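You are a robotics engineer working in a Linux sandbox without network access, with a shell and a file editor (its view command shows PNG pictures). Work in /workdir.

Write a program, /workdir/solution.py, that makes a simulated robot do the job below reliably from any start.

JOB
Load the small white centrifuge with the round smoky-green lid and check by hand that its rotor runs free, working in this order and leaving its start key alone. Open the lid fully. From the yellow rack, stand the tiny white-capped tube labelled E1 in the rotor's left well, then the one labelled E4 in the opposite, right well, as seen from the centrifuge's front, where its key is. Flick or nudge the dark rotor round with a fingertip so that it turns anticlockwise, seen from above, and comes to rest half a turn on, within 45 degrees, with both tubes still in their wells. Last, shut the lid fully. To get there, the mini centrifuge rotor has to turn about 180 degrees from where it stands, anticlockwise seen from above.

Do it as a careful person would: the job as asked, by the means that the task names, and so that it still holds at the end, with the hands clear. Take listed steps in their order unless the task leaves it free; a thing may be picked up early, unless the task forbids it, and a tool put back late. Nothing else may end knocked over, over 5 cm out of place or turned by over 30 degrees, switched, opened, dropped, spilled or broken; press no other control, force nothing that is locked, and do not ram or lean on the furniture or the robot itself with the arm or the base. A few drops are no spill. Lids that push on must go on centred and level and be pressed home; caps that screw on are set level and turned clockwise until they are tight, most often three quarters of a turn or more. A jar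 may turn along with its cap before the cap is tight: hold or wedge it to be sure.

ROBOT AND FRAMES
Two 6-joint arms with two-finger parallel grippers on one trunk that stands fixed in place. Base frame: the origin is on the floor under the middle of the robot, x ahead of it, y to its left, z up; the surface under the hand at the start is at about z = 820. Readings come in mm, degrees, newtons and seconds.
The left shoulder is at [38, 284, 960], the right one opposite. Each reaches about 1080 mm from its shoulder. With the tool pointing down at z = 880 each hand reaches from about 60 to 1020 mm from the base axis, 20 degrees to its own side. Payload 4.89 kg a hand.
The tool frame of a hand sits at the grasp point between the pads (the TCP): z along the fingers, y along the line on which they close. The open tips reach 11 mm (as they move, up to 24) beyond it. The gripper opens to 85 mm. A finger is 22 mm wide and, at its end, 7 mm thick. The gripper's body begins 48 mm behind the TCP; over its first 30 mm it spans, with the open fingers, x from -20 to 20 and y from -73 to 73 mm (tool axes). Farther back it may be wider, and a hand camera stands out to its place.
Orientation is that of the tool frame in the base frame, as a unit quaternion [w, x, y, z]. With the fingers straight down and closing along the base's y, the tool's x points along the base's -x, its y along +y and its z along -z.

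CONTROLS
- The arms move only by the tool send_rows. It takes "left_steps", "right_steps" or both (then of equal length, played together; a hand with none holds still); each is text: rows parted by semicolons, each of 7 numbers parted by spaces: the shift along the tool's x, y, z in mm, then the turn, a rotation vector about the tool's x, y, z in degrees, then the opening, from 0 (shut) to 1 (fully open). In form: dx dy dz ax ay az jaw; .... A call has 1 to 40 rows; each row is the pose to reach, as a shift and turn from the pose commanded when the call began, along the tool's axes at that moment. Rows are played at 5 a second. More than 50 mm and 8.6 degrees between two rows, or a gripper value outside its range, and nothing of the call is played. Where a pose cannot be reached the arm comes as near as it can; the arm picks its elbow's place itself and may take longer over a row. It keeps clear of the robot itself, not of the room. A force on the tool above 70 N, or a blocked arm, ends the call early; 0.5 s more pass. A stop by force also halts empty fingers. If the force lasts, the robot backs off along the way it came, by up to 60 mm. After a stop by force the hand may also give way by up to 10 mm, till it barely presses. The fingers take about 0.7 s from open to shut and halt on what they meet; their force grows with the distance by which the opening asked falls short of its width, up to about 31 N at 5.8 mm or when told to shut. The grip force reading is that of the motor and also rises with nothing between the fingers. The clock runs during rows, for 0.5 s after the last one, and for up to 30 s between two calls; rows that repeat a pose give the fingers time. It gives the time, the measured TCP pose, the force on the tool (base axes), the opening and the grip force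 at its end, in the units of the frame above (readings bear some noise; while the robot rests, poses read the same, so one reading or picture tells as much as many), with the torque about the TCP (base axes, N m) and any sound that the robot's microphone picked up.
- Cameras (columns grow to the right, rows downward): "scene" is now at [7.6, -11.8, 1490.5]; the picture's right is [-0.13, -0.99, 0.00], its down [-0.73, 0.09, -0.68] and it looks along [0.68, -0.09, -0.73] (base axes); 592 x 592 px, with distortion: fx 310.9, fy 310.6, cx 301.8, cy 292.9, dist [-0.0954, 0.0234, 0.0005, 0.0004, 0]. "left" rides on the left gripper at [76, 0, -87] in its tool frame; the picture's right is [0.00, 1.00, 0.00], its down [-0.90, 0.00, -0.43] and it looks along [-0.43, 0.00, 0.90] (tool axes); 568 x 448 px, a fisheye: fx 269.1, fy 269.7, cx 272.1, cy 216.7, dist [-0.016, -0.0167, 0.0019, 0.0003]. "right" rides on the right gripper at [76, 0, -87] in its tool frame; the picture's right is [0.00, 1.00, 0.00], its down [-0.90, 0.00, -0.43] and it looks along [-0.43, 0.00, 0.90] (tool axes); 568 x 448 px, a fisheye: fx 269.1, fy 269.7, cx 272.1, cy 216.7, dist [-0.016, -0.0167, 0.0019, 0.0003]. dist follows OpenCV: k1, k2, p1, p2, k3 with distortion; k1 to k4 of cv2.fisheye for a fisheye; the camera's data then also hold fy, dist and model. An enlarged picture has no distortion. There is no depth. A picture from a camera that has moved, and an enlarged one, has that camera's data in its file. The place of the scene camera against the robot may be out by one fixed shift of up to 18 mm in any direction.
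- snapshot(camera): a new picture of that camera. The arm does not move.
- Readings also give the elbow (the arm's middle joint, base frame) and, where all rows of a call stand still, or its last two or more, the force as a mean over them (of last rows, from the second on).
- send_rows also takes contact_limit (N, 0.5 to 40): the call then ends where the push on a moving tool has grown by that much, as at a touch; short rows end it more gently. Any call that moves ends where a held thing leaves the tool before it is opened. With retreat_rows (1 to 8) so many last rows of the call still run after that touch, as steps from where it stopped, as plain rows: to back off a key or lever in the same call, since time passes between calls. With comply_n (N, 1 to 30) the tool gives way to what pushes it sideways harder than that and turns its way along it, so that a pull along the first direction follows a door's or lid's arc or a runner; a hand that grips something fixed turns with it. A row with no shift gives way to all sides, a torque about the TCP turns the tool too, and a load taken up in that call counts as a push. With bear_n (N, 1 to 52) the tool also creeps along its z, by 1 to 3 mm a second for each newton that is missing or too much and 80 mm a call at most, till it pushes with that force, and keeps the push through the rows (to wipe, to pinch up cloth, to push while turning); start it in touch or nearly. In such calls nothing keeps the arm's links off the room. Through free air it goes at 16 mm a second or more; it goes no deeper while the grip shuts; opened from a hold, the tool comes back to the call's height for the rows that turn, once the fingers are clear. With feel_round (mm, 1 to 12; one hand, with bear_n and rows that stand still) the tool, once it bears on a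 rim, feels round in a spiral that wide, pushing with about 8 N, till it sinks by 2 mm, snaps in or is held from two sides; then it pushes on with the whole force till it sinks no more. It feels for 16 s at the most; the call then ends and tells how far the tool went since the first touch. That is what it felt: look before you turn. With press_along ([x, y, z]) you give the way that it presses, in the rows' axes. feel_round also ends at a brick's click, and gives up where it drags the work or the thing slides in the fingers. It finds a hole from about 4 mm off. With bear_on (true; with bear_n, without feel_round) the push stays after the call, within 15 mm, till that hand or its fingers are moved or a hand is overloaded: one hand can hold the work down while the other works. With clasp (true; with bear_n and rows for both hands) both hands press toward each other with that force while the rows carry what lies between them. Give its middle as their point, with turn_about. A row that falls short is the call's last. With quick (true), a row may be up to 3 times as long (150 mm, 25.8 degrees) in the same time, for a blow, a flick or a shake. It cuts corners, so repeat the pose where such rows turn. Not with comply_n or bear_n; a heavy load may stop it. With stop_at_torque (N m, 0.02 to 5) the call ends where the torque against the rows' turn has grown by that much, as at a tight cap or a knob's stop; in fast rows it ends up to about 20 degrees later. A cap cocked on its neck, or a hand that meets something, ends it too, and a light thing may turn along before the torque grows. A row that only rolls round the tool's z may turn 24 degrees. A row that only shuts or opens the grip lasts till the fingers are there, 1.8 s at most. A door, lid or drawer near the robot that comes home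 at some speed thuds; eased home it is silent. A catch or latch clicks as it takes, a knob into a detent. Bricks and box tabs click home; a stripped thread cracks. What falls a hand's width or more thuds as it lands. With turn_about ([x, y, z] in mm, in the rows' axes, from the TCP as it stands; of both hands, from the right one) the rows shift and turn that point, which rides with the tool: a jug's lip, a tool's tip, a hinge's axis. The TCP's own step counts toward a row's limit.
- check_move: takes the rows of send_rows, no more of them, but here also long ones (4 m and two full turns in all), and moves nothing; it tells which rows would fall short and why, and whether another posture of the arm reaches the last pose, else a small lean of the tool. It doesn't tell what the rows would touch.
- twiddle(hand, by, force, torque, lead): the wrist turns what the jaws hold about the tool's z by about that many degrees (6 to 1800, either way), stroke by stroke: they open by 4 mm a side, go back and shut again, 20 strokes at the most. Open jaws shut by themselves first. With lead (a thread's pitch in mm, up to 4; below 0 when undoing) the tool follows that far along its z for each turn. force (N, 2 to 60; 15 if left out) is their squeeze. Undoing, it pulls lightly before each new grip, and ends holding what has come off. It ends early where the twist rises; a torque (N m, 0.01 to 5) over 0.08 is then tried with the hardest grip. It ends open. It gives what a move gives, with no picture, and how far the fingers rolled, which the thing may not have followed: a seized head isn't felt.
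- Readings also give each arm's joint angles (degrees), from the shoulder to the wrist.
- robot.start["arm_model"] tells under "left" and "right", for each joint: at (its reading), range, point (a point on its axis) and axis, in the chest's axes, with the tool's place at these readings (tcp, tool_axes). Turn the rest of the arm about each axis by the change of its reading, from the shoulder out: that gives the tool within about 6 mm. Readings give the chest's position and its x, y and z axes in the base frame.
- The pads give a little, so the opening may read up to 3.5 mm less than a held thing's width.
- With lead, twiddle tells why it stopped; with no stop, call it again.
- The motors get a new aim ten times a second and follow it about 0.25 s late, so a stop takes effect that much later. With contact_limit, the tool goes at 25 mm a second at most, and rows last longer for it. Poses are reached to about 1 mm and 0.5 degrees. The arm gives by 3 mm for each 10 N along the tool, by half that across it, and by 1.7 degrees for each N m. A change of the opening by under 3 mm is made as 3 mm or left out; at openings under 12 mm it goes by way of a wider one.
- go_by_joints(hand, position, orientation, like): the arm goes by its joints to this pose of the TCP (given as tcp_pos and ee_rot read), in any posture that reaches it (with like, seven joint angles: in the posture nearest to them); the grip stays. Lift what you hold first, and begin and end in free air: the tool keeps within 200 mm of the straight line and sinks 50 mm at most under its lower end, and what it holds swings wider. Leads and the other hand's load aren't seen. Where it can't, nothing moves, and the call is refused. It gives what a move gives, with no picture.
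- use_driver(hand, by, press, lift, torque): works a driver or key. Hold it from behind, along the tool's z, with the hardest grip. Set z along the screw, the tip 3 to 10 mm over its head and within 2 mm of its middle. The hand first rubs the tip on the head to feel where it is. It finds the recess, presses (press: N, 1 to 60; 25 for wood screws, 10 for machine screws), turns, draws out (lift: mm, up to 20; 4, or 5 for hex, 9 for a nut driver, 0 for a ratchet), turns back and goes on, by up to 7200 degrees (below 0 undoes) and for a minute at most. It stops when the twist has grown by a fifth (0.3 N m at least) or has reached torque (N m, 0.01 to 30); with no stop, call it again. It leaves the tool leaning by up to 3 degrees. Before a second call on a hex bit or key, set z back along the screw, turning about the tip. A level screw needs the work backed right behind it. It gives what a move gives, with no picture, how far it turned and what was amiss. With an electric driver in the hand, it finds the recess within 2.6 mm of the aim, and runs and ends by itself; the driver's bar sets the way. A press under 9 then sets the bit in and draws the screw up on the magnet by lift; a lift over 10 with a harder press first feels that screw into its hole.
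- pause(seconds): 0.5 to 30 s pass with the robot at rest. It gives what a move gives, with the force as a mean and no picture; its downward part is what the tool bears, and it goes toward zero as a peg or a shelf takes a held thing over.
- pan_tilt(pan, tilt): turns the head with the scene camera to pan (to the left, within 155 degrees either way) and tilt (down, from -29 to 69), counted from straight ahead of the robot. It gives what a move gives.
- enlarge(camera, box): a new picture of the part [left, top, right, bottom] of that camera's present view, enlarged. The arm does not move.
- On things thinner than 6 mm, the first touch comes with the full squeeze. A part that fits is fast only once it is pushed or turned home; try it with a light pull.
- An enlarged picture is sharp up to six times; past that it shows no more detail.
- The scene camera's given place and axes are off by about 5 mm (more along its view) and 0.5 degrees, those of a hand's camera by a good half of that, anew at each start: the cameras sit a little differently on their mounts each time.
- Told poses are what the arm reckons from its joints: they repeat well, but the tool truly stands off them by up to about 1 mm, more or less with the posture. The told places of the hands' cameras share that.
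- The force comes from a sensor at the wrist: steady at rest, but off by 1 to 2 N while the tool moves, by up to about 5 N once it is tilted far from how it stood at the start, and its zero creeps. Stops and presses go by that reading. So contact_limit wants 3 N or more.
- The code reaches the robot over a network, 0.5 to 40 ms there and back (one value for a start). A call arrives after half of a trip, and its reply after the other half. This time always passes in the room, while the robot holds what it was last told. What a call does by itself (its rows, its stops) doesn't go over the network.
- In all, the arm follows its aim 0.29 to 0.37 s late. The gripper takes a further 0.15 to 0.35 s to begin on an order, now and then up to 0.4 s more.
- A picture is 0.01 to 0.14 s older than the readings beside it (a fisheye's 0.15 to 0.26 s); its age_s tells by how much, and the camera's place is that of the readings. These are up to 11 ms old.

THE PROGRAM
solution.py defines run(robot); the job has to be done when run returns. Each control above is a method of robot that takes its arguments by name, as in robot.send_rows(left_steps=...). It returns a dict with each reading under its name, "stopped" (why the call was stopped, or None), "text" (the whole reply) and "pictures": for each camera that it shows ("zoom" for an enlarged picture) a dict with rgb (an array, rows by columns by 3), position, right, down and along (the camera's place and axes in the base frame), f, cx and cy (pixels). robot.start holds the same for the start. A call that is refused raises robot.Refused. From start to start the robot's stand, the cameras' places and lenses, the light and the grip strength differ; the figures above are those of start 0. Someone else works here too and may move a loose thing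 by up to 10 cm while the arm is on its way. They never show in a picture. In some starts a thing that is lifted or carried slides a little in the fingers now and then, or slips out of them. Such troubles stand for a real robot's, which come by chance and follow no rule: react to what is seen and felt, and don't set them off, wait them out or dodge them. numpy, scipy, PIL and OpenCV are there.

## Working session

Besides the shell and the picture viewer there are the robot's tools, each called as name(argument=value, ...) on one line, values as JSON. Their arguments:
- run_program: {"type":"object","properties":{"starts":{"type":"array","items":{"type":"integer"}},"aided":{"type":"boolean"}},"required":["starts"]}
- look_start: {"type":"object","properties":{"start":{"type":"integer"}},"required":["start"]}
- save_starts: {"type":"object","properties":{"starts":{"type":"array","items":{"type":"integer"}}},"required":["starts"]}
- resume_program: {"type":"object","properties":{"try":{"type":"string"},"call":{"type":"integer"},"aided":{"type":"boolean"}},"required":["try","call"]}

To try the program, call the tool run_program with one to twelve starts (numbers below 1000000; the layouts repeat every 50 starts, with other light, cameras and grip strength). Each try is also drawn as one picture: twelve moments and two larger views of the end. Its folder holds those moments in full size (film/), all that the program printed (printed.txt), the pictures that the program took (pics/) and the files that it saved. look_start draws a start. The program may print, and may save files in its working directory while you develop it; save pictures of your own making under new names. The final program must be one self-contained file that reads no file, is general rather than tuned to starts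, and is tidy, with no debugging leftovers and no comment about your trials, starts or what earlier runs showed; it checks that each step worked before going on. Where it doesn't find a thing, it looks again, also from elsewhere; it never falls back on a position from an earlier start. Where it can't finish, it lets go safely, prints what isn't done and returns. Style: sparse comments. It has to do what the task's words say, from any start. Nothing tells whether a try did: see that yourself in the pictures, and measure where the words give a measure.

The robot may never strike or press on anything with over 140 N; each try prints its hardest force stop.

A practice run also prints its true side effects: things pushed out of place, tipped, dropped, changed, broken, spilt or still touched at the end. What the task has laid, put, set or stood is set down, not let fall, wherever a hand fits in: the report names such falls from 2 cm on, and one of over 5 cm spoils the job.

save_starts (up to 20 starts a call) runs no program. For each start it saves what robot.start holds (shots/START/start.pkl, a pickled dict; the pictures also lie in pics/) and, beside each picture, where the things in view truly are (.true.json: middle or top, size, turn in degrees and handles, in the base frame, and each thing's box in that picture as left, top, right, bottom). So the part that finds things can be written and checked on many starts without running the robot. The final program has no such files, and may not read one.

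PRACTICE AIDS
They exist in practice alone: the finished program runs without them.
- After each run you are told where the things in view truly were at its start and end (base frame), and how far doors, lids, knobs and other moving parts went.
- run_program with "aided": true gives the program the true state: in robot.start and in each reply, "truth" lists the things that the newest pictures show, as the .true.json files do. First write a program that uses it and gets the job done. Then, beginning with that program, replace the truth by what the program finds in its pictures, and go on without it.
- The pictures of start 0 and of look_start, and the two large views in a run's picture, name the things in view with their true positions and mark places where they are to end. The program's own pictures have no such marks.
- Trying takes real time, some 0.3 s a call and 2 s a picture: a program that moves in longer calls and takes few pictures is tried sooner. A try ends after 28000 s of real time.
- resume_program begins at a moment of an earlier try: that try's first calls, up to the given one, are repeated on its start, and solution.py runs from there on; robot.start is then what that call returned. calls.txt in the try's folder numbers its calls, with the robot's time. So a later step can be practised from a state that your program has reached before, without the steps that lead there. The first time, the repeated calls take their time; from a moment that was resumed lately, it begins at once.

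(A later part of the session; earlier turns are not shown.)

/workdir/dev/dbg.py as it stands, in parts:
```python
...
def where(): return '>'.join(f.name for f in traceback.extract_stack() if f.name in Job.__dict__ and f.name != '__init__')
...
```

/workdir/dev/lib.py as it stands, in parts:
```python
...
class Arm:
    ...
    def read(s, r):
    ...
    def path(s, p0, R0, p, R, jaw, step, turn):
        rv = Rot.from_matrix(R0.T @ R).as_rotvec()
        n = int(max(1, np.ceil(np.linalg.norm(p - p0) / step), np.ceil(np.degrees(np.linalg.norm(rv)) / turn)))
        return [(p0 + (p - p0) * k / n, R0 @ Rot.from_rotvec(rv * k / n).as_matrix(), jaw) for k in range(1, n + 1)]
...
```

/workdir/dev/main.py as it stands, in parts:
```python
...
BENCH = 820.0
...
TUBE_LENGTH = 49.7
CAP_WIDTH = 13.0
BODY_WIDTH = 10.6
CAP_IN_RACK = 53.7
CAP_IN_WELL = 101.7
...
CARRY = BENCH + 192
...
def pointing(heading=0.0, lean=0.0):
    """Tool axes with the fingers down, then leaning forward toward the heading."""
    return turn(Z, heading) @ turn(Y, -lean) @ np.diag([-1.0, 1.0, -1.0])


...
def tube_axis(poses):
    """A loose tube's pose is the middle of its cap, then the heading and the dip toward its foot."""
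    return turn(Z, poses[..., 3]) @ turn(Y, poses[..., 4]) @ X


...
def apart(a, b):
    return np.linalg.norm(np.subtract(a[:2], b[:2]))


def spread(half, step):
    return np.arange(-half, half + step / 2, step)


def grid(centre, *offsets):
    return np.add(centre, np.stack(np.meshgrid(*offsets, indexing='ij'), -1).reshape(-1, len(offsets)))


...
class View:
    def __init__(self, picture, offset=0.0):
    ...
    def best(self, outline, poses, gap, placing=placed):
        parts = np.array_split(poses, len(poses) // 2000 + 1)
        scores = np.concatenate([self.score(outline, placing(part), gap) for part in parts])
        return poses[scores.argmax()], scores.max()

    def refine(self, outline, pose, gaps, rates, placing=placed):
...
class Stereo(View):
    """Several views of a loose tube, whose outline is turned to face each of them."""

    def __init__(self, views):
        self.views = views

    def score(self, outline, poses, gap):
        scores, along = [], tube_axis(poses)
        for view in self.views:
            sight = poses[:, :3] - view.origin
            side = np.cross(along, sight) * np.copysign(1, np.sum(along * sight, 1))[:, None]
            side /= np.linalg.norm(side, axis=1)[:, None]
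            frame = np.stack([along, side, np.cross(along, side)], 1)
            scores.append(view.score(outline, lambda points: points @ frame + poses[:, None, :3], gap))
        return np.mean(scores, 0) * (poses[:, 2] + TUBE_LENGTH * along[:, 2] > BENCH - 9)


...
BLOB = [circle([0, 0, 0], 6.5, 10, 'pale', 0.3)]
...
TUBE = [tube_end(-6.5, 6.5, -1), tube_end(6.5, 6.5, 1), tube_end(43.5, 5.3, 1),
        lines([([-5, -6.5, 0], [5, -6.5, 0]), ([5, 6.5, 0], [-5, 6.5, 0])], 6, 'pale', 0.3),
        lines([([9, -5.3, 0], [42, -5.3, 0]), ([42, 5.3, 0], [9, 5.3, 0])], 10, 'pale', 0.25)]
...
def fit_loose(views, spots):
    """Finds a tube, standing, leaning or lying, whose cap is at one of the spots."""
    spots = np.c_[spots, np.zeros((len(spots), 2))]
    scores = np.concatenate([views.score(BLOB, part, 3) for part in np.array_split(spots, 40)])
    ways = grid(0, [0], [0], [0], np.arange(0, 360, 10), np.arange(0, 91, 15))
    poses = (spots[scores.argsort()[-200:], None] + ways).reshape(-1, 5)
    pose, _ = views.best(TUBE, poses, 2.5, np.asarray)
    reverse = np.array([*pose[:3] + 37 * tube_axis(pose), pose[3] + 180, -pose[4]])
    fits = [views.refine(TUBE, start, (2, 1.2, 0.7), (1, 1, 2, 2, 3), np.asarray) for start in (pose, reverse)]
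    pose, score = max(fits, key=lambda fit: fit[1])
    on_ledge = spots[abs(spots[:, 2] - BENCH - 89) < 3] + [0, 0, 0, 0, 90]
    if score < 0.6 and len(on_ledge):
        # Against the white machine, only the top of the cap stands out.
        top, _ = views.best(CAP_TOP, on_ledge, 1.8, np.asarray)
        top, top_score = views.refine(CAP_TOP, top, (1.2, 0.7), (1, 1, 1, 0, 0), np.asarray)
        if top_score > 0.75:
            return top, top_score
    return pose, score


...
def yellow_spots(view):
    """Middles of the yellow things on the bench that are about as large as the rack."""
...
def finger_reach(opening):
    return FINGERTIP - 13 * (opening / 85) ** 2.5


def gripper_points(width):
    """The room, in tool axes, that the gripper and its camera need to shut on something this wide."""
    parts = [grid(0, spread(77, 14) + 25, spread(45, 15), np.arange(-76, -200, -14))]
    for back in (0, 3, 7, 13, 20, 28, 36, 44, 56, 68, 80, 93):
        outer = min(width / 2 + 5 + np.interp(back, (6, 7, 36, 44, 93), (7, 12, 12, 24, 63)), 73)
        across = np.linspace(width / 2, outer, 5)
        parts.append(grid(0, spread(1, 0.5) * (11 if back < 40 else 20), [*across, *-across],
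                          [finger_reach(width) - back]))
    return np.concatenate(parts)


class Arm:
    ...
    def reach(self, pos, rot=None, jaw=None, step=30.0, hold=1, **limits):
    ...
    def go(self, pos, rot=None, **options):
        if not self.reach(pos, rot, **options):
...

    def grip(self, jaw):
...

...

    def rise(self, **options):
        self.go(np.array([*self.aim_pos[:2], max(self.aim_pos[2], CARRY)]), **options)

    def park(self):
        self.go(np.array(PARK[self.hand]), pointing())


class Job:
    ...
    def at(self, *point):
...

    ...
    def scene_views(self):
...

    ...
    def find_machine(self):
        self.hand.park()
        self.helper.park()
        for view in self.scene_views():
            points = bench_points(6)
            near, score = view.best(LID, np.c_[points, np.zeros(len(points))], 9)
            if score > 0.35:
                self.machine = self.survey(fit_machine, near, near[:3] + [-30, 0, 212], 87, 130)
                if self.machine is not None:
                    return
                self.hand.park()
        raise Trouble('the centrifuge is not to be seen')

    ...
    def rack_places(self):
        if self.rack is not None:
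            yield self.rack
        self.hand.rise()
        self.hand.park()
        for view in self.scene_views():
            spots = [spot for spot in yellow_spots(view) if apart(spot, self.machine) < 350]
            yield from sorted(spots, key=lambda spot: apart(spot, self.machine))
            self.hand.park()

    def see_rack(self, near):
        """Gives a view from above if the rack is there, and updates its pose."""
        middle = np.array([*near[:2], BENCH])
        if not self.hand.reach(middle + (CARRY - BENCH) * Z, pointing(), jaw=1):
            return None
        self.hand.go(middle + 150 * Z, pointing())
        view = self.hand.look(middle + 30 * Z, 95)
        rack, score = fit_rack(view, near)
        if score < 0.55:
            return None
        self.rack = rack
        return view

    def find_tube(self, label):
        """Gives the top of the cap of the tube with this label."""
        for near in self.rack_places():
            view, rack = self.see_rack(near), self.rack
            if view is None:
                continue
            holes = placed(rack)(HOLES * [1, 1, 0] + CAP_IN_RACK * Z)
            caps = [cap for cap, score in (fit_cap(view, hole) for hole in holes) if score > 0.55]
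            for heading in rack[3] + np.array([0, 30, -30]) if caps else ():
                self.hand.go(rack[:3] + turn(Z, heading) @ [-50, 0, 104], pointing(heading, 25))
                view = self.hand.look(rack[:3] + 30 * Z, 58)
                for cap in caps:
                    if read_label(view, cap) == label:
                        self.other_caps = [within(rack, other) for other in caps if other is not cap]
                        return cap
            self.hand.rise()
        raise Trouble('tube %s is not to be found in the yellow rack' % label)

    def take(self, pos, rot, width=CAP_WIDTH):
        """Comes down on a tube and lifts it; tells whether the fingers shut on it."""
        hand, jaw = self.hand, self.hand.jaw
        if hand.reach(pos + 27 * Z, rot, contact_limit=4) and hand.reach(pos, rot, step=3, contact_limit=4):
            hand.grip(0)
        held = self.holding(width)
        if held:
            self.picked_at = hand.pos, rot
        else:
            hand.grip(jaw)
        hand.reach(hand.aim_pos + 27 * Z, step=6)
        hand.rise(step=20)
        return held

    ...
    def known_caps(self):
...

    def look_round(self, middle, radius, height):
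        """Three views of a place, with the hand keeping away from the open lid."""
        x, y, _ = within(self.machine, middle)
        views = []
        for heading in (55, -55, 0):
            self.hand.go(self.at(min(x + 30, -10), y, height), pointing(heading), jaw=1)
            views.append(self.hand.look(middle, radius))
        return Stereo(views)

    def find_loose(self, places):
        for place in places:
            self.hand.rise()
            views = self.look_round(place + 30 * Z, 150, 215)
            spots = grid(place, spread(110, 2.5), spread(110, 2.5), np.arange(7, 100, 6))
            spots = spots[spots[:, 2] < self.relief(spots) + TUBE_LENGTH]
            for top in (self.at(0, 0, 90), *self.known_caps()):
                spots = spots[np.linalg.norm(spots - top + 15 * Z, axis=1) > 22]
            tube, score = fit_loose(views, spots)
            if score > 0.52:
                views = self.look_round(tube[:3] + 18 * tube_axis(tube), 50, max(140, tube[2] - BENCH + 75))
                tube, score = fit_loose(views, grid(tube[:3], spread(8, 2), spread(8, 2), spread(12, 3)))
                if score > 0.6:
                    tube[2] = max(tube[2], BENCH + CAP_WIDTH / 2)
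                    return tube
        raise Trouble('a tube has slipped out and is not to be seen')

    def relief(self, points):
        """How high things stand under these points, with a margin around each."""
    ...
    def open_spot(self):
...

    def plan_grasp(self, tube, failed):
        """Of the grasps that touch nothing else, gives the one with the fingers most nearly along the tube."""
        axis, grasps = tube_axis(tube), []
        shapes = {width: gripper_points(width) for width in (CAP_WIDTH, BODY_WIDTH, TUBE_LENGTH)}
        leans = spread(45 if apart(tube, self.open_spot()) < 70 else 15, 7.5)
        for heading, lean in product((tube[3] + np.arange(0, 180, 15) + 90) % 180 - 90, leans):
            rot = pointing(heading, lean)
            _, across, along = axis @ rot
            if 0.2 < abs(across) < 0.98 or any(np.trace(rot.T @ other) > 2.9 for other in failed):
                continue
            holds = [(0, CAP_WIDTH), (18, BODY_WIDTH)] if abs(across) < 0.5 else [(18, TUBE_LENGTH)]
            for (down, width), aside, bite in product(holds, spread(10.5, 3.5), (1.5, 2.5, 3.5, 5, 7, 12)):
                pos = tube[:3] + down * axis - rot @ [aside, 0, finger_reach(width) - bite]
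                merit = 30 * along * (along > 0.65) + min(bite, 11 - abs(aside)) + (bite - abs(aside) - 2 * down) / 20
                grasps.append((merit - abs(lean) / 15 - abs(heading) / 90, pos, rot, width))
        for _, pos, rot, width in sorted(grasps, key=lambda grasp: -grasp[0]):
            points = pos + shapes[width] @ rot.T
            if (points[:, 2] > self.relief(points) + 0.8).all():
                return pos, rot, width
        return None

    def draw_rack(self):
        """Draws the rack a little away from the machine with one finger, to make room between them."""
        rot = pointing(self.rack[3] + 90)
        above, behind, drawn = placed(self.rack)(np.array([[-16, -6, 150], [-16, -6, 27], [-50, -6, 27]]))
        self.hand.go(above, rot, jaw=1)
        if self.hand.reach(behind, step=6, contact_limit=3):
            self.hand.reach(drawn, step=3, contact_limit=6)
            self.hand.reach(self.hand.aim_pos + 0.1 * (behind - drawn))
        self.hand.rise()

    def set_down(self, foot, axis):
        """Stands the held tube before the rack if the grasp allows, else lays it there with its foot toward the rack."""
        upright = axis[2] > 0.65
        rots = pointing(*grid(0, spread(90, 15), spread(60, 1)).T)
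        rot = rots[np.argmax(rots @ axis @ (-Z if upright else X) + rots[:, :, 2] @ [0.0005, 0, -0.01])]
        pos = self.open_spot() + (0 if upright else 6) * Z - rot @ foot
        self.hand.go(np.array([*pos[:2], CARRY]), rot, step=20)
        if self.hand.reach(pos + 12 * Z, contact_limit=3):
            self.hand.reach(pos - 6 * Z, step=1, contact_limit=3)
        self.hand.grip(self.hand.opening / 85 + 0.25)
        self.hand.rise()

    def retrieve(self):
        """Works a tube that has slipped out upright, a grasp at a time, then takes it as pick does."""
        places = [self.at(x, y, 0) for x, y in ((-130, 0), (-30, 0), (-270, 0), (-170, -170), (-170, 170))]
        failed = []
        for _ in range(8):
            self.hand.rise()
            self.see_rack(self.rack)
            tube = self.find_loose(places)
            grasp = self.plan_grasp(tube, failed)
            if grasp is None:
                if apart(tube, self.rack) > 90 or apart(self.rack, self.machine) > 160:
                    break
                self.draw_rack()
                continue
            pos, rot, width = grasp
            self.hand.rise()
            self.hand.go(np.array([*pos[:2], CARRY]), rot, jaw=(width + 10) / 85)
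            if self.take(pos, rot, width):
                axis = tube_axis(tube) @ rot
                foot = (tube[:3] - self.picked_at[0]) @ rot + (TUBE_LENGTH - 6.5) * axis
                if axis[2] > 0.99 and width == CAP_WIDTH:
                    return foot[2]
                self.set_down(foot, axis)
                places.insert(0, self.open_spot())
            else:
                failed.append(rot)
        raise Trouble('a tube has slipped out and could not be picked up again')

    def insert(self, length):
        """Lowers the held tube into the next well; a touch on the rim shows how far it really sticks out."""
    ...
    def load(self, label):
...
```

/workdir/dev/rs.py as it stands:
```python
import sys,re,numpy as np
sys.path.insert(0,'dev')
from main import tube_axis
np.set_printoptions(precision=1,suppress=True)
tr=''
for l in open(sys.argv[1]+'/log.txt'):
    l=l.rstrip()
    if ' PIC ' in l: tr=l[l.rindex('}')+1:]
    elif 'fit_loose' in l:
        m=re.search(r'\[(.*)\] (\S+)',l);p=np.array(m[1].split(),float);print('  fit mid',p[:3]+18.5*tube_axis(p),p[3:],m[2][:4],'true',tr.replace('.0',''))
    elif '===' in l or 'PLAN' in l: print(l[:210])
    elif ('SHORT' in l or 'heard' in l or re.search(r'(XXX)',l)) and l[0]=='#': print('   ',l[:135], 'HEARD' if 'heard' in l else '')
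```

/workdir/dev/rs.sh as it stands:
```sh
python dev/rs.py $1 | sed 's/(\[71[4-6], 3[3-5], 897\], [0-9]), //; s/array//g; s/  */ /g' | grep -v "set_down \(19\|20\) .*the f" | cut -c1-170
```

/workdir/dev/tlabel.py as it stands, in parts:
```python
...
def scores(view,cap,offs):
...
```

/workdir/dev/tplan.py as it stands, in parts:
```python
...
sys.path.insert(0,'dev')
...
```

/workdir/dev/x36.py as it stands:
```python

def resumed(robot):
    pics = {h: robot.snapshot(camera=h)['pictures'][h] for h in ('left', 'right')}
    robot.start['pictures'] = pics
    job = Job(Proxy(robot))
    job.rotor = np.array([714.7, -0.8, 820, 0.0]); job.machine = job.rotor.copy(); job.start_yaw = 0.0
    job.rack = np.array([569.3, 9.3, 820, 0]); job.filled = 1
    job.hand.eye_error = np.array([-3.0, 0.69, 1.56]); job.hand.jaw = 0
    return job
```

```bash
cd /workdir && sh dev/rs.sh runs/028_start36
```

```text
=== DROP (-85, -27, 192)
 #4 l 5 to [ 629.8 -27.6 1012. ] err [0.1 0.1 0.1] f [-0.3 -0.2 0.3] o 23.2 t 153.1 heard: thud HEARD
 fit mid [621.9 68. 842.2] [46.3 86.7] 0.38 true [([651, -170, 826], 88)]
 fit mid [722.7 -4.8 886.5] [334.6 62.3] 0.46 true [([651, -170, 826], 88)]
 fit mid [563.8 21.4 849.8] [336.4 60.4] 0.25 true [([651, -170, 826], 88)]
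 fit mid [ 649.5 -170.6 827.3] [285.6 8.6] 0.80 true [([651, -170, 826], 88)]
 fit mid [ 649.9 -170.6 825.5] [282.9 2.6] 0.89 true [([651, -170, 826], 88)]
 PLAN (([ 644.75, -148.25, 846.13]), 'z', ([-0.03, 0.13, -0.99]), 'y', ([0.97, 0.22, 0. ]), 13.0, 'own', ([-7. , 0. , 18.88]))
 #46 l take 10 to [ 644.8 -148.2 846.1] err [-0.3 0.2 22.6] f [-0.1 0.6 0.1] o 22.7 t 226.7 SHORT stopped in row 4 (left hand): the 
 fit mid [621.7 67.8 842.5] [48.3 86.7] 0.38 true [([651, -170, 826], 88)]
 fit mid [708.3 0.9 920.2] [522.6 -69. ] 0.45 true [([651, -170, 826], 88)]
 fit mid [572.8 40.6 837. ] [192.2 -59.2] 0.28 true [([651, -170, 826], 88)]
 fit mid [ 648.5 -170.9 829.3] [285.5 9. ] 0.80 true [([651, -170, 826], 88)]
 fit mid [ 650. -170.8 825.2] [282.7 -2.5] 0.88 true [([651, -170, 826], 88)]
 PLAN (([ 649.88, -170.32, 842.88]), 'z', ([ 0., 0., -1.]), 'y', ([-0.22, 0.98, 0. ]), 49.7, 'own', ([ 0. , 17.98, 16.38]))
 #97 l set_down 20 to [464.3 9.7 834.7] err [ 0.2 -0. 8.8] f [-0.5 -0.1 0.7] o 51.2 t 327.6 SHORT stopped in row 13 (left hand): th 
 fit mid [464.5 9.4 827.8] [0.3 6.6] 0.79 true [([465, 10, 826], 88)]
 fit mid [464.2 9.5 826.1] [0.1 1.9] 0.89 true [([465, 10, 826], 88)]
 PLAN (([436.28, 9.46, 846.06]), 'z', ([ 0.71, 0. , -0.71]), 'y', ([-0., 1., 0.]), 13.0, 'own', ([ 7. , 0. , 20.38]))
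 #126 l set_down 20 to [489.5 -9.3 866.9] err [-0. -0.3 7.4] f [ 0.4 3.5 -0.7] o 12.8 t 392.2 SHORT stopped in row 15 (left hand): t 
 fit mid [489.9 14.5 848.9] [20.6 89.5] 0.80 true [([490, 15, 846], 0)]
 fit mid [489.5 14.7 846.5] [19.6 89.1] 0.80 true [([490, 15, 846], 0)]
 PLAN (([489.24, 14.61, 876.9 ]), 'z', ([ 0., 0., -1.]), 'y', ([-0.08, 1. , 0. ]), 13.0, 'own', ([ 0. , 0. , 11.88]))
=== LENGTH 54.774670523208464
=== DROP (-150, -21, 192)
 #156 l 5 to [ 565. -21.8 1011.7] err [-0.9 -0.1 -0.2] f [-0.4 -0.3 -0.7] o 23.2 t 447.1 heard: thud HEARD
 fit mid [467.8 -20.3 837. ] [353.5 -74.1] 0.51 true [([447, -16, 826], 88)]
 fit mid [722.8 -4.6 886.3] [335.7 62.5] 0.46 true [([447, -16, 826], 88)]
 fit mid [447. -16.2 826.3] [172.7 -2.2] 0.75 true [([447, -16, 826], 88)]
 fit mid [446.6 -16.2 826.5] [173.1 -1.4] 0.78 true [([447, -16, 826], 88)]
 PLAN (([474.34, -19.51, 845.86]), 'z', ([-0.7 , 0.08, -0.71]), 'y', ([0.12, 0.99, 0. ]), 13.0, 'own', ([-7. , 0. , 20.38]))
 #197 l set_down 19 to [470. 9.3 866.3] err [0.2 0.3 6.7] f [ 0.2 -1.6 0.4] o 12.8 t 528.9 SHORT stopped in row 14 (left hand): the 
 fit mid [492.1 10. 848.9] [22.3 89.5] 0.79 true [([493, 10, 846], 0)]
 fit mid [492. 9.9 845.2] [26. 89.1] 0.79 true [([493, 10, 846], 0)]
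 PLAN (([491.76, 9.76, 875.58]), 'z', ([ 0., 0., -1.]), 'y', ([0.07, 1. , 0. ]), 13.0, 'own', ([ 0. , 0. , 11.88]))
=== LENGTH 55.09501989330747
=== DROP (-155, -21, 100)
 fit mid [560.2 -31. 848.4] [-9.1 91.5] 0.72 true [([560, -24, 850], 16)]
 fit mid [560.1 -25.3 848.1] [93. 75.5] 0.78 true [([560, -24, 850], 16)]
 PLAN (([560.35, -29.95, 877.9 ]), 'z', ([ 0., 0., -1.]), 'y', ([0.67, 0.74, 0. ]), 13.0, 'own', ([ 0. , 0. , 11.88]))
 #252 l set_down 8 to [ 487.4 1.9 1012. ] err [0.1 0.3 0.1] f [ 0. -1.1 0. ] o 0.0 t 630.9 SHORT stopped in row 8 (left hand): the HEARD
=== TROUBLE the left hand did not get to [487.0, 2.0, 1012.0]
```

```bash
cd /workdir && grep -E "^#(24[6-9]|25[0-2]) " runs/028_start36/log.txt | grep -v PIC| cut -c1-220; python - <<'E'
s=open('dev/main.py').read()
def rep(a,b,n=1):
    global s
    assert s.count(a)==n,(s.count(a),a)
    s=s.replace(a,b)
rep("            if 0.2 < abs(across) < 0.98 or","            if 0.1 < abs(across) < 0.98 or")
rep('''        self.hand.go(np.array([*pos[:2], CARRY]), rot, step=20)
        if self.hand.reach(pos + 12 * Z, contact_limit=3):
            self.hand.reach(pos - 6 * Z, step=1, contact_limit=3)
        self.hand.grip(self.hand.opening / 85 + 0.25)
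        self.hand.rise()
''','''        if hand.reach(np.array([*pos[:2], CARRY]), rot, step=20) and hand.reach(pos + 12 * Z, contact_limit=3):
            hand.reach(pos - 6 * Z, step=1, contact_limit=3)
        hand.grip(hand.opening / 85 + 0.25)
''')
rep("        upright = axis[2] > 0.65\n","        hand, upright = self.hand, axis[2] > 0.65\n")
rep('''        hand.reach(hand.aim_pos + 27 * Z, step=6)
        hand.rise(step=20)
''','''        hand.reach(hand.aim_pos + 27 * Z, step=6)
        hand.reach(np.array([*pos[:2], CARRY]), step=20)
''')
rep('''    def rise(self, **options):
        self.go(np.array([*self.aim_pos[:2], max(self.aim_pos[2], CARRY)]), **options)
''','''    def rise(self):
        if self.aim_pos[2] < CARRY - 1:
            self.go(np.array([*self.aim_pos[:2], CARRY]))
''')
rep('''            self.hand.reach(self.hand.aim_pos + 0.1 * (behind - drawn))
        self.hand.rise()
''','''            self.hand.reach(self.hand.aim_pos + 0.1 * (behind - drawn))
''')
rep('''            self.hand.rise()
            self.see_rack(self.rack)
''','''            self.see_rack(self.rack)
''')
rep('''        middle = np.array([*near[:2], BENCH])
        if not self.hand.reach(middle''','''        middle = np.array([*near[:2], BENCH])
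        self.hand.rise()
        if not self.hand.reach(middle''')
rep('''                        return cap
            self.hand.rise()
''','''                        return cap
''')
rep('''        self.hand.rise()
        self.hand.park()
        for view in self.scene_views():
            spots = [spot for spot in yellow_spots(view) if apart(spot, self.machine) < 350]
            yield from sorted(spots, key=lambda spot: apart(spot, self.machine))
            self.hand.park()
''','''        self.hand.park()
        for view in self.scene_views():
            spots = [spot for spot in yellow_spots(view) if apart(spot, self.machine) < 350]
            yield from sorted(spots, key=lambda spot: apart(spot, self.machine))
            self.hand.park()
''')
rep('''    def park(self):
''','''    def park(self):
        self.rise()
''')
rep('''            grasp = self.plan_grasp(tube, failed)
''','''            places.insert(0, np.array([*tube[:2], BENCH]))
            grasp = self.plan_grasp(tube, failed)
''')
open('dev/main.py','w').write(s)
E
sed -i 's/^DROPS = .*/DROPS = [(-155, -21, 100), (-112, 36, 192), (-120, -22, 192), (-95, 36, 192), (-86, -27, 110), (-75, 36, 192), (-20, -33, 192)]/' dev/x4.py
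cat dev/main.py dev/dbg.py dev/x36.py dev/x4.py > solution.py
```

```text
#246 l retrieve 7 to [ 560.4  -30.  1012. ] err [ 0.2 -0.3 -0.4] f [ 0.4  0.1 -0.2] o 23.2 t 614.2  
#247 l take 5 to [560.4 -30.  904.9] err [-0.5 -0.4  0.3] f [-0.3 -0.6 -0.1] o 22.7 t 619.4  
#248 l take 11 to [560.4 -30.  877.9] err [ 0.   0.5 -0.3] f [-0.1  0.2 -0.1] o 22.7 t 622.2  
#249 l take 5 to [560.4 -29.7 877.8] err [0.  0.2 0. ] f [-0.4 -0.4  0.4] o 12.8 t 624.5  
#250 l take 6 to [560.4 -29.7 904.8] err [-0.1  0.3 -0.2] f [-0.1 -0.5 -0.4] o 12.8 t 626.4  
#251 l take 7 to [ 560.3  -29.6 1012. ] err [0.1 0.3 0.1] f [-0.4 -0.2 -0.2] o 12.8 t 628.4  
#252 l set_down 8 to [ 487.4    1.9 1012. ] err [0.1 0.3 0.1] f [ 0.  -1.1  0. ] o 0.0 t 630.9 SHORT stopped in row 8 (left hand): the held thing left the tool; the commanded pose is now the measured one heard: thud
```

resume_program(try="019_start36", call=79, aided=true)

```text
start 36: the program ran to its end; ended at 292 s after 82 calls; force stops 0; side effects: none; picture: runs/029_start36/film.png
truly, at the start (base frame, mm): mini centrifuge lid middle [711.0, 0.0, 935.0], turned to -0.0 degrees (shut 0.0, open 100.0); micro tube middle [560.0, 41.0, 849.0], turned -84.0 degrees; micro tube middle [560.0, -21.0, 849.0], turned -104.0 degrees; sample tube middle [566.0, 221.0, 879.0], turned -92.0 degrees; sample tube middle [566.0, 192.0, 879.0], turned -100.0 degrees; sample tube middle [566.0, 250.0, 879.0], turned -75.0 degrees; sample tube middle [566.0, 279.0, 879.0], turned -74.0 degrees; sample tube middle [595.0, 279.0, 879.0], turned -102.0 degrees; sample tube middle [566.0, 308.0, 879.0], turned -115.0 degrees; sample tube middle [595.0, 308.0, 879.0], turned -101.0 degrees; block heater power switch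 middle [644.0, 186.0, 866.0], turned to -7.0 degrees (shut -7.0, open 7.0); block heater setpoint dial middle [641.0, 242.0, 862.0], turned to 0.0 degrees (shut 0.0, open 270.0); tube rack middle [580.0, 250.0, 847.0], turned -90.0 degrees; lab bottle middle [899.0, 240.0, 1206.0], turned -89.0 degrees; lab bottle middle [900.0, 141.0, 1206.0], turned -71.0 degrees; lab bottle middle [908.0, 346.0, 1223.0], turned -104.0 degrees
truly, at the end (base frame, mm): mini centrifuge lid middle [810.0, 0.0, 1012.0], turned to 100.0 degrees (shut 0.0, open 100.0); micro tube middle [715.0, 34.0, 897.0], turned -83.0 degrees; mini centrifuge left well top [715.0, 34.0, 872.0], turned -90.0 degrees; micro tube middle [607.0, 52.0, 826.0], turned 15.0 degrees; mini centrifuge right well top [715.0, -34.0, 872.0], turned -90.0 degrees; mini centrifuge rotor middle [715.0, 0.0, 876.0], turned to -0.0 degrees (shut 0.0, open 360.0); mini centrifuge start key middle [613.0, 35.0, 847.0], slid to -0.0 (shut 0.0, open 2.0); mini centrifuge middle [708.0, 0.0, 874.0], turned -90.0 degrees; block heater power switch middle [644.0, 186.0, 866.0], turned to -7.0 degrees (shut -7.0, open 7.0); sample tube middle [566.0, 192.0, 879.0], turned -100.0 degrees; micro tube rack middle [542.0, 10.0, 831.0], turned -90.0 degrees; sample tube middle [566.0, 221.0, 879.0], turned -92.0 degrees; block heater setpoint dial middle [641.0, 242.0, 862.0], turned to 0.0 degrees (shut 0.0, open 270.0); sample tube middle [566.0, 250.0, 879.0], turned -75.0 degrees; tube rack middle [580.0, 250.0, 847.0], turned -90.0 degrees; sample tube middle [595.0, 279.0, 879.0], turned -102.0 degrees
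truly, parts that move: mini centrifuge lid turns from 0 (shut) to 100 (open) degrees: -0 at the start, -0 to 100 on the way, 100 at the end; block heater power switch turns from -7 (shut) to 7 (open) degrees: -7 at the start, -7 to -7 on the way, -7 at the end; block heater setpoint dial turns from 0 (shut) to 270 (open) degrees: 0 at the start, 0 to 0 on the way, 0 at the end; mini centrifuge rotor turns from 0 (shut) to 360 (open) degrees: -0 at the start, -0 to -0 on the way, -0 at the end; mini centrifuge start key slides from 0 (shut) to 2 (open) mm: -0 at the start, -0 to -0 on the way, -0 at the end
```

```bash
cd /workdir && sh dev/rs.sh runs/029_start36
```

```text
=== DROP (-155, -21, 100)
 fit mid [559.8 -20.8 852.7] [20.1 89.8] 0.78 true [([560, -21, 850], 0)]
 fit mid [559.8 -20.7 850.5] [-2.5 89.4] 0.82 true [([560, -21, 850], 0)]
 PLAN (([559.63, -20.7 , 880.86]), 'z', ([ 0., 0., -1.]), 'y', ([0.04, 1. , 0. ]), 13.0, 'own', ([ 0. , 0. , 11.88]))
=== LENGTH 55.31786226131875
=== DROP (-112, 36, 192)
 #30 l 5 to [ 602.8 35.1 1012. ] err [ 0.1 -0.1 0.1] f [-0.1 0.2 0.2] o 23.2 t 201.5 heard: thud HEARD
 fit mid [607.2 52. 827.5] [275.3 1.7] 0.69 true [([607, 52, 826], 88)]
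 fit mid [607.1 52.3 826. ] [276.3 3.4] 0.76 true [([607, 52, 826], 88)]
 PLAN None
 fit mid [724. -8. 889.8] [324.5 50.3] 0.77 true [([607, 52, 826], 88)]
 fit mid [724.7 -4.8 888.5] [341.4 55. ] 0.51 true [([607, 52, 826], 88)]
 fit mid [602.4 65.9 844.3] [246.3 -68.4] 0.69 true [([607, 52, 826], 88)]
 fit mid [607.1 52.4 826.3] [276.4 -0. ] 0.76 true [([607, 52, 826], 88)]
 PLAN None
=== TROUBLE a tube has slipped out and could not be picked up again
```

```bash
cd /workdir && python - <<'E'
s=open('dev/main.py').read()
def rep(a,b,n=1):
    global s
    assert s.count(a)==n,(s.count(a),a)
    s=s.replace(a,b)
def between(a,b,new):
    global s
    i=s.index(a); j=s.index(b,i); s=s[:i]+new+s[j:]
rep("BODY_WIDTH = 10.6\n","""# Holds on a loose tube: how far from the cap's middle, the width there, and the opening to come down with.
SIDE_HOLDS = [(0, CAP_WIDTH, 23), (18, 10.6, 21)]
END_HOLDS = [(18, TUBE_LENGTH, 60), (9, TUBE_LENGTH, 78), (27, TUBE_LENGTH, 78)]
""")
rep("def gripper_points(width):","def gripper_points(width, opening):")
rep("min(width / 2 + 5 + np.interp","min(opening / 2 + np.interp")
between("        axis, grasps = tube_axis(tube), []","    def draw_rack(",'''        axis, grasps = tube_axis(tube), []
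        leans = spread(45 if apart(tube, self.open_spot()) < 70 else 15, 7.5)
        for heading, lean in product((tube[3] + np.arange(0, 180, 15)) % 180 - 90, leans):
            rot = pointing(heading, lean)
            _, across, along = axis @ rot
            if 0.1 < abs(across) < 0.98 or any(np.trace(rot.T @ other) > 2.9 for other in failed):
                continue
            holds = SIDE_HOLDS if abs(across) < 0.5 else END_HOLDS
            for (down, width, opening), aside, bite in product(holds, spread(10.5, 3.5), (1.5, 2.5, 3.5, 5, 7, 12)):
                pos = tube[:3] + down * axis - rot @ [aside, 0, finger_reach(width) - bite]
                cost = abs(aside) - bite + down + opening + abs(lean) + abs(heading) / 5
                merit = 30 * along * (along > 0.65) + min(bite, 11 - abs(aside)) - cost / 15
                grasps.append((merit, pos, rot, width, opening))
        for _, pos, rot, width, opening in sorted(grasps, key=lambda grasp: -grasp[0]):
            points = pos + gripper_points(width, opening) @ rot.T
            if (points[:, 2] > self.relief(points) + 0.8).all():
                return pos, rot, width, opening
        return None

''')
rep("            pos, rot, width = grasp\n","            pos, rot, width, opening = grasp\n")
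rep("jaw=(width + 10) / 85","jaw=opening / 85")
rep('''    def __init__(self, views):
        self.views = views
''','''    def __init__(self, views, taken):
        self.views, self.taken = views, taken
''')
rep('''        return np.mean(scores, 0) * (poses[:, 2] + TUBE_LENGTH * along[:, 2] > BENCH - 9)
''','''        free = np.linalg.norm(poses[:, None, :3] - self.taken, axis=-1).min(1) > 20
        return np.mean(scores, 0) * free * (poses[:, 2] + TUBE_LENGTH * along[:, 2] > BENCH - 9)
''')
rep("        return Stereo(views)\n","        return Stereo(views, [self.at(0, 0, 78), *(cap - 15 * Z for cap in self.known_caps())])\n")
rep('''            spots = spots[spots[:, 2] < self.relief(spots) + TUBE_LENGTH]
            for top in (self.at(0, 0, 90), *self.known_caps()):
                spots = spots[np.linalg.norm(spots - top + 15 * Z, axis=1) > 22]
            tube, score = fit_loose(views, spots)
''','''            tube, score = fit_loose(views, spots[spots[:, 2] < self.relief(spots) + TUBE_LENGTH])
''')
open('dev/main.py','w').write(s)
E
echo "t(607.1-18.5*.11,52.3+18.4,826.5,276.3,2)" >> dev/tplan.py
python dev/tplan.py | cut -c1-200 | sed 's/array//g; s/  */ /g' | sed -n '1,5p;13p;16,20p'
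python - <<'E'
import sys,glob,pickle,numpy as np
sys.path.insert(0,'dev')
from main import *
np.set_printoptions(precision=1,suppress=True)
fs=sorted(glob.glob('runs/029_start36/p*.pkl'))
V=[]
for f in fs[-12:]:
    d=pickle.load(open(f,'rb')); V.append(View(d['pic'],d['R']@d['off']))
j=Job.__new__(Job); j.machine=np.array([715,0,820,0.]);j.rotor=j.machine.copy();j.rack=np.array([542,10,820,0.]);j.filled=1;j.other_caps=[]
for k,c in ((0,[605,70]),(6,[585,0])):
    S=Stereo(V[k:k+3],[[715,0,898],[715,34,906.7]]);spots=grid([*c,820],spread(110,2.5),spread(110,2.5),np.arange(7,100,6))
    spots=spots[spots[:,2]<j.relief(spots)+50]
    print(fit_loose(S,spots))
    sp=np.c_[spots,np.zeros((len(spots),2))];sc=np.concatenate([S.score(BLOB,p,3) for p in np.array_split(sp,40)]);o=np.argsort(-sc)
    near=np.linalg.norm(sp[o,:3]-[605,70.7,826.5],axis=1)<5;print(np.where(near)[0][:5],sc[o][near][:2],sc[o][[0,200,1000]])
E
```

```text
[607. 28. 826.5 90. 2. ] None 0.8
[598. -13. 826.5 86. 2. ] None 0.8
[680. -32. 915.5 0. 90. ] (([683.03, -30.25, 927.38]), 'z', ([ 0., 0., -1.]), 'y', ([-0.5 , 0.87, 0. ]), 13.0, 'own', ([ 3.5 , -0. , 11.88])) 0.1
[630. 30. 908.5 0. 90. ] (([630. , 30. , 920.38]), 'z', ([ 0., 0., -1.]), 'y', ([0., 1., 0.]), 13.0, 'own', ([ 0. , 0. , 11.88])) 0.0
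[480. 10. 826.5 0. 2. ] (([470.54, 10. , 845.86]), 'z', ([ 0.71, 0. , -0.71]), 'y', ([0., 1., 0.]), 13.0, 'own', ([ 7. , 0. , 20.38])) 0.0
[570. 20. 848.5 90. 2. ] (([570. , 20. , 867.38]), 'z', ([ 0., 0., -1.]), 'y', ([1., 0., 0.]), 13.0, 'own', ([ 0. , 0. , 18.88])) 0.1
[607. 28. 826.5 90. 2. ] (([597.7 , 45.99, 842.9 ]), 'z', ([ 0.13, 0. , -0.99]), 'y', ([0., 1., 0.]), 49.7, 'own', ([ -7.08, -17.99, 17.48])) 0.5
[598. -13. 826.5 86. 2. ] (([589.97, 5.59, 842.9 ]), 'z', ([ 0.13, -0.01, -0.99]), 'y', ([0.07, 1. , 0. ]), 49.7, 'own', ([ -7.08, -17.99, 17.48])) 0.5
[607. -10. 826.5 90. 2. ] (([594.1 , 7.99, 843.44]), 'z', ([ 0.13, 0. , -0.99]), 'y', ([0., 1., 0.]), 49.7, 'own', ([-10.58, -17.99, 18.48])) 0.7
[607. 45. 826.5 270. 2. ] (([597.7 , 27.01, 842.9 ]), 'z', ([ 0.13, 0. , -0.99]), 'y', ([0., 1., 0.]), 49.7, 'own', ([-7.08, 17.99, 17.48])) 0.5
[605.07 70.7 826.5 276.3 2. ] None 0.8
(array([705.9,   2.1, 916. , 329.6,  52.2]), np.float32(0.5731717))
[ 3  5  6  8 18] [1. 1.] [1.  0.5 0.4]
(array([605. ,  71.7, 827.3, 248.1, -67.7]), np.float32(0.7033372))
[ 2  5  8 13 16] [1. 1.] [1.  0.5 0.4]
```

```bash
cd /workdir && python - <<'E'
s=open('dev/main.py').read()
def rep(a,b,n=1):
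    global s
    assert s.count(a)==n,(s.count(a),a)
    s=s.replace(a,b)
def between(a,b,new):
    global s
    i=s.index(a); j=s.index(b,i); s=s[:i]+new+s[j:]
rep('''        free = np.linalg.norm(poses[:, None, :3] - self.taken, axis=-1).min(1) > 20
        return np.mean(scores, 0) * free * (poses[:, 2] + TUBE_LENGTH * along[:, 2] > BENCH - 9)
''','''        core = np.array([poses[:, :3] + down * along for down in (0, 18, 37)])
        free = np.linalg.norm(core[:, :, None] - self.taken, axis=-1).min((0, 2)) > 12
        return np.mean(scores, 0) * free * (core[..., 2].min(0) > BENCH)
''')
rep("[self.at(0, 0, 78), *(cap - 15 * Z for cap in self.known_caps())]","[self.at(0, 0, 78), *(cap - 8 * Z for cap in self.known_caps())]")
between("    ways = grid(0, [0], [0], [0], np.arange(0, 360, 10)","    pose, score = max(fits","""    likely, fits = spots[scores.argsort()[-200:], None], []
    for dip in range(0, 91, 15):
        ways = grid(0, [0], [0], [0], np.arange(0, 360, 10), [dip])
        pose, _ = views.best(TUBE, (likely + ways).reshape(-1, 5), 2.5, np.asarray)
        for start in (pose, np.array([*pose[:3] + 37 * tube_axis(pose), pose[3] + 180, -dip])):
            fits.append(views.refine(TUBE, start, (2, 1.2, 0.7), (1, 1, 2, 2, 3), np.asarray))
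""")
open('dev/main.py','w').write(s)
E
cat > dev/tly4.py <<'E'
# re-fit all recorded triples; compare with truth
import sys,glob,pickle,numpy as np,time
sys.path.insert(0,'dev')
from main import *
from multiprocessing import Pool
np.set_printoptions(precision=1,suppress=True)
def one(fs):
    D=[pickle.load(open(f,'rb')) for f in fs];V=[View(d['pic'],d['R']@d['off']) for d in D]
    c=V[2].camera;a=np.array(c['along']);wide=c['f']<1000
    j=Job.__new__(Job); j.machine=np.array([715,0,820,0.]);j.rotor=j.machine.copy();j.rack=np.array([570,10,820,0.]);j.filled=1;j.other_caps=[]
    T=[x for d in D for x in d['truth'] if x['name']=='micro tube' and abs(x['centre'][0]-715)+abs(x['centre'][1]-34)>3]
    for x in D[2]['truth']:
        if x['name']=='micro tube rack': j.rack[:2]=x['centre'][:2]
    if not wide: return
    mid=np.array([*(D[2]['p'][:2]-[30,0]),820]);
    if mid[0]>672: mid[0]=685
    S=Stereo(V,[j.at(0,0,78),j.known_caps()[0]-8*Z]);spots=grid(mid,spread(110,2.5),spread(110,2.5),np.arange(7,100,6))
    t=time.time();p,s=fit_loose(S,spots[spots[:,2]<j.relief(spots)+50]);m=p[:3]+18.5*tube_axis(p)
    inside=T and np.abs(np.subtract(T[0]['centre'][:2],mid[:2])).max()<95
    err=np.linalg.norm(m-T[0]['centre']) if T else 99
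    return (bool(inside),err<7,round(float(s),2),fs[0][5:8]+fs[0][-8:-4],round(time.time()-t,1))
jobs=[]
for r in sys.argv[1:]:
    fs=[f for f in sorted(glob.glob(r+'/p*.pkl')) if 'look_round' in pickle.load(open(f,'rb'))['where']]
    jobs+=[fs[k:k+3] for k in range(0,len(fs)-2,3)]
R=[r for r in Pool(4).map(one,jobs) if r]
print('hit',sorted(r[2] for r in R if r[1]));print('missed',[r[2:] for r in R if r[0] and not r[1]]);print('neg',sorted((r[2],r[3]) for r in R if not r[0] and not r[1])[::-1][:8]);print(max(r[4] for r in R))
E
nproc; python dev/tly4.py runs/025* runs/026* runs/028* runs/029*
cat > dev/tp2.py <<'E'
exec(open('dev/tplan.py').read().split('def t(')[0]); j.rack[0]=542
p=np.array([605.07,70.7,826.5,276.3,2])
for lean,aside in ((7.5,-7),(7.5,-10.5),(0,-10.5)):
    rot=pointing(6.3,lean);pos=p[:3]+27*tube_axis(p)-rot@[aside,0,finger_reach(49.7)-1.5];G=gripper_points(49.7,78);P=pos+G@rot.T;bad=P[:,2]<=j.relief(P)+.8
    print(lean,bad.sum(),np.c_[G[bad],P[bad]-j.machine[:3]][:5])
E
python dev/tp2.py
```

```text
2
hit [0.57, 0.63, 0.74, 0.74, 0.78, 0.79, 0.79, 0.8, 0.8, 0.8, 0.8, 0.8, 0.81, 0.81, 0.81, 0.81, 0.81, 0.81, 0.82, 0.82, 0.86, 0.87, 0.93, 0.96]
missed [(0.72, '029p036', 6.5), (0.7, '029p070', 6.1)]
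neg [(0.56, '028p163'), (0.52, '026p324'), (0.49, '028p018'), (0.48, '028p170'), (0.47, '028p063'), (0.43, '028p056'), (0.43, '026p310'), (0.41, '028p070')]
10.7
7.5 28 [[ -52.    -45.    -76.    -70.02    2.68  105.72]
 [ -11.    -24.85   20.6  -100.11   19.64    4.59]
 [ -11.    -30.14   20.6   -99.53   14.38    4.59]
 [ -11.    -35.42   20.6   -98.95    9.13    4.59]
 [ -11.    -40.71   20.6   -98.36    3.87    4.59]]
7.5 4 [[ -11.    -40.71   20.6  -101.81    3.49    4.14]
 [ -11.    -46.     20.6  -101.23   -1.77    4.14]
 [ -11.    -46.     17.6  -101.62   -1.81    7.11]
 [ -11.    -51.     13.6  -101.59   -6.84   11.08]]
0 14 [[ -52.    -30.    -76.    -62.43   18.61  100.66]
 [ -52.    -15.    -76.    -64.07   33.52  100.66]
 [ -11.    -46.     20.6  -101.42   -1.79    4.06]
 [ -11.    -46.     17.6  -101.42   -1.79    7.06]
 [ -11.    -44.46   13.6  -101.59   -0.26   11.06]]
```

```bash
cd /workdir && python - <<'E'
s=open('dev/main.py').read()
def rep(a,b,n=1):
    global s
    assert s.count(a)==n,(s.count(a),a)
    s=s.replace(a,b)
rep("(tube[3] + np.arange(0, 180, 15)) % 180 - 90","(tube[3] + np.arange(0, 180, 5)) % 180 - 90")
rep('''            if 0.1 < abs(across) < 0.98 or any(np.trace(rot.T @ other) > 2.9 for other in failed):
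''','''            skew = np.degrees(np.arcsin(min(abs(across), np.sqrt(abs(1 - across ** 2)))))
            if skew > 6 or any(np.trace(rot.T @ other) > 2.9 for other in failed):
''')
rep("abs(lean) + abs(heading) / 5","abs(lean) + abs(heading) / 5 + 2 * skew")
open('dev/main.py','w').write(s)
s=open('dev/tly4.py').read()
s=s.replace("    if not wide: return\n","""    if not wide:
        if not T: return
        P=np.array(c['position']);m=P+a*np.linalg.norm(T[0]['centre']-P)
        if np.linalg.norm(m-T[0]['centre'])>30: return
        S=Stereo(V,[j.at(0,0,78),j.known_caps()[0]-8*Z]);p,s=fit_loose(S,grid(T[0]['centre'],spread(24,2),spread(24,2),spread(21,3)))
        e=np.linalg.norm(p[:3]+18.5*tube_axis(p)-T[0]['centre']);de=abs(np.degrees(np.arccos(-tube_axis(p)[2]))-T[0]['tilt'])
        return (True,e<3 and de<9,round(float(s),2),fs[0][5:8]+fs[0][-8:-4],round(e,1),round(de))
    if ONLY: return
""").replace("jobs=[]","import os;ONLY=os.environ.get('CLOSE');jobs=[]").replace("Pool(4)","Pool(2)")
open('dev/tly4.py','w').write(s)
E
python dev/tplan.py | cut -c1-200 | sed 's/array//g; s/  */ /g' | sed -n '1,5p;13p;16,20p'; CLOSE=1 python dev/tly4.py runs/025* runs/026* runs/028* runs/029*
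```

```text
[607. 28. 826.5 90. 2. ] None 2.6
[598. -13. 826.5 86. 2. ] None 2.5
[680. -32. 915.5 0. 90. ] (([683.03, -30.25, 927.38]), 'z', ([ 0., 0., -1.]), 'y', ([-0.5 , 0.87, 0. ]), 13.0, 'own', ([ 3.5 , -0. , 11.88])) 0.4
[630. 30. 908.5 0. 90. ] (([630. , 30. , 920.38]), 'z', ([ 0., 0., -1.]), 'y', ([0., 1., 0.]), 13.0, 'own', ([ 0. , 0. , 11.88])) 0.1
[480. 10. 826.5 0. 2. ] (([470.54, 10. , 845.86]), 'z', ([ 0.71, 0. , -0.71]), 'y', ([0., 1., 0.]), 13.0, 'own', ([ 7. , 0. , 20.38])) 0.1
[570. 20. 848.5 90. 2. ] (([570. , 20. , 867.38]), 'z', ([ 0., 0., -1.]), 'y', ([1., 0., 0.]), 13.0, 'own', ([ 0. , 0. , 18.88])) 0.2
[607. 28. 826.5 90. 2. ] (([597.7 , 45.99, 842.9 ]), 'z', ([ 0.13, 0. , -0.99]), 'y', ([0., 1., 0.]), 49.7, 'own', ([ -7.08, -17.99, 17.48])) 1.4
[598. -13. 826.5 86. 2. ] (([592.93, -4.13, 842.68]), 'z', ([ 0.13, 0. , -0.99]), 'y', ([-0.02, 1. , 0. ]), 49.7, 'own', ([-2.76, -8.96, 16.69])) 1.3
[607. -10. 826.5 90. 2. ] (([594.1 , 7.99, 843.44]), 'z', ([ 0.13, 0. , -0.99]), 'y', ([0., 1., 0.]), 49.7, 'own', ([-10.58, -17.99, 18.48])) 2.1
[607. 45. 826.5 270. 2. ] (([597.7 , 27.01, 842.9 ]), 'z', ([ 0.13, 0. , -0.99]), 'y', ([0., 1., 0.]), 49.7, 'own', ([-7.08, 17.99, 17.48])) 1.5
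[605.07 70.7 826.5 276.3 2. ] (([593.28, 61.47, 842.76]), 'z', ([ 0.13, 0. , -0.99]), 'y', ([-0.02, 1. , 0. ]), 49.7, 'own', ([-9.76, 8.96, 17.69])) 2.4
hit []
missed []
neg []Traceback (most recent call last):
  File "/workdir/dev/tly4.py", line 34, in <module>
    print('hit',sorted(r[2] for r in R if r[1]));print('missed',[r[2:] for r in R if r[0] and not r[1]]);print('neg',sorted((r[2],r[3]) for r in R if not r[0] and not r[1])[::-1][:8]);print(max(r[4] for r in R))
                                                                                                                                                                                              ~~~^^^^^^^^^^^^^^^^^
ValueError: max() iterable argument is empty
```

```bash
cd /workdir && python - <<'E'
import pickle,glob
for f in sorted(glob.glob('runs/029_start36/p*.pkl'))[:8]:
    d=pickle.load(open(f,'rb'));c=d['pic'];print(round(c['f']),c['cx'],c['cy'],c['along'],d['p'])
E
sed -i "s/wide=c\['f'\]<1000/wide=D[2]['p'][2]>1030/; s/if np.linalg.norm(m-T\[0\]\['centre'\])>30: return/if np.linalg.norm(D[2]['p'][:2]-[30,0]-T[0]['centre'][:2])>25: return/" dev/tly4.py;  CLOSE=1 python dev/tly4.py runs/025* runs/026* runs/028* runs/029*
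```

```text
579 288.6 365.5 [ 0.4311  0.0027 -0.9024] [569.6   9.2 969.9]
388 221.6 448.4 [ 0.2478  0.354  -0.9019] [ 6.1510e+02 -5.0000e-01  1.0353e+03]
387 354.8 447.1 [ 0.244  -0.3514 -0.9038] [ 6.1500e+02 -9.0000e-01  1.0349e+03]
370 287.0 463.7 [ 0.4283 -0.0029 -0.9036] [ 6.1510e+02 -1.0000e+00  1.0346e+03]
1056 142.6 476.1 [ 0.246   0.3529 -0.9027] [589.8 -21.1 959.4]
1059 437.8 484.0 [ 0.2457 -0.3513 -0.9035] [589.9 -21.3 960.5]
1022 288.7 542.0 [ 0.4298  0.0014 -0.9029] [589.8 -20.8 960.3]
581 285.6 364.0 [ 4.291e-01  9.000e-04 -9.032e-01] [569.4   9.2 970.4]
hit [0.76, 0.77, 0.79, 0.79, 0.8, 0.8, 0.8, 0.8, 0.81, 0.81, 0.82, 0.82, 0.84, 0.84, 0.85, 0.88, 0.88, 0.88, 0.89, 0.9, 0.9, 0.91]
missed []
neg []
2.3
```

```bash
cd /workdir && sed -i 's/^DROPS = .*/DROPS = [(-112, 36, 192), (-120, -22, 192), (-95, 36, 192), (-86, -27, 110), (-140, 38, 192), (-75, 36, 192), (-20, -33, 192)]/' dev/x4.py
cat dev/main.py dev/dbg.py dev/x36.py dev/x4.py > solution.py
```

```text
(no output)
```

resume_program(try="019_start36", call=79, aided=true)

```text
start 36: the program ran to its end; ended at 920 s after 368 calls; force stops 0; side effects: none; picture: runs/030_start36/film.png
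truly, at the start (base frame, mm): mini centrifuge lid middle [711.0, 0.0, 935.0], turned to -0.0 degrees (shut 0.0, open 100.0); micro tube middle [560.0, 41.0, 849.0], turned -84.0 degrees; micro tube middle [560.0, -21.0, 849.0], turned -104.0 degrees; sample tube middle [566.0, 221.0, 879.0], turned -92.0 degrees; sample tube middle [566.0, 192.0, 879.0], turned -100.0 degrees; sample tube middle [566.0, 250.0, 879.0], turned -75.0 degrees; sample tube middle [566.0, 279.0, 879.0], turned -74.0 degrees; sample tube middle [595.0, 279.0, 879.0], turned -102.0 degrees; sample tube middle [566.0, 308.0, 879.0], turned -115.0 degrees; sample tube middle [595.0, 308.0, 879.0], turned -101.0 degrees; block heater power switch middle [644.0, 186.0, 866.0], turned to -7.0 degrees (shut -7.0, open 7.0); block heater setpoint dial middle [641.0, 242.0, 862.0], turned to 0.0 degrees (shut 0.0, open 270.0); tube rack middle [580.0, 250.0, 847.0], turned -90.0 degrees; lab bottle middle [899.0, 240.0, 1206.0], turned -89.0 degrees; lab bottle middle [900.0, 141.0, 1206.0], turned -71.0 degrees; lab bottle middle [908.0, 346.0, 1223.0], turned -104.0 degrees
truly, at the end (base frame, mm): mini centrifuge lid middle [810.0, 0.0, 1012.0], turned to 100.0 degrees (shut 0.0, open 100.0); micro tube middle [715.0, 34.0, 897.0], turned -82.0 degrees; mini centrifuge left well top [715.0, 34.0, 872.0], turned -89.0 degrees; micro tube middle [716.0, -34.0, 897.0], turned -39.0 degrees; mini centrifuge right well top [715.0, -34.0, 872.0], turned -89.0 degrees; mini centrifuge rotor middle [715.0, 0.0, 876.0], turned to 0.5 degrees (shut 0.0, open 360.0); mini centrifuge middle [708.0, 0.0, 874.0], turned -90.0 degrees; mini centrifuge start key middle [613.0, 35.0, 847.0], slid to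 -0.0 (shut 0.0, open 2.0); wash bottle cap middle [870.0, -130.0, 998.0], turned -90.0 degrees; test weight middle [680.0, -150.0, 843.0], turned 180.0 degrees; block heater power switch middle [644.0, 186.0, 866.0], turned to -7.0 degrees (shut -7.0, open 7.0); micro tube rack middle [542.0, 10.0, 831.0], turned -90.0 degrees; conical flask middle [790.0, -190.0, 890.0], turned -90.0 degrees; wash bottle middle [890.0, -130.0, 901.0], turned -90.0 degrees; mini centrifuge cord middle [911.0, 24.0, 839.0]; reagent bottle middle [887.0, 19.0, 1190.0], turned -82.0 degrees
truly, parts that move: mini centrifuge lid turns from 0 (shut) to 100 (open) degrees: -0 at the start, -0 to 100 on the way, 100 at the end; block heater power switch turns from -7 (shut) to 7 (open) degrees: -7 at the start, -7 to -7 on the way, -7 at the end; block heater setpoint dial turns from 0 (shut) to 270 (open) degrees: 0 at the start, 0 to 0 on the way, 0 at the end; mini centrifuge rotor turns from 0 (shut) to 360 (open) degrees: -0 at the start, -0 to 0.5 on the way, 0.5 at the end; mini centrifuge start key slides from 0 (shut) to 2 (open) mm: -0 at the start, -0 to -0 on the way, -0 at the end; middle island cupboard left drawer slides from 0 (shut) to 390 (open) mm: 0 at the start, 0 to 0 on the way, 0 at the end
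```

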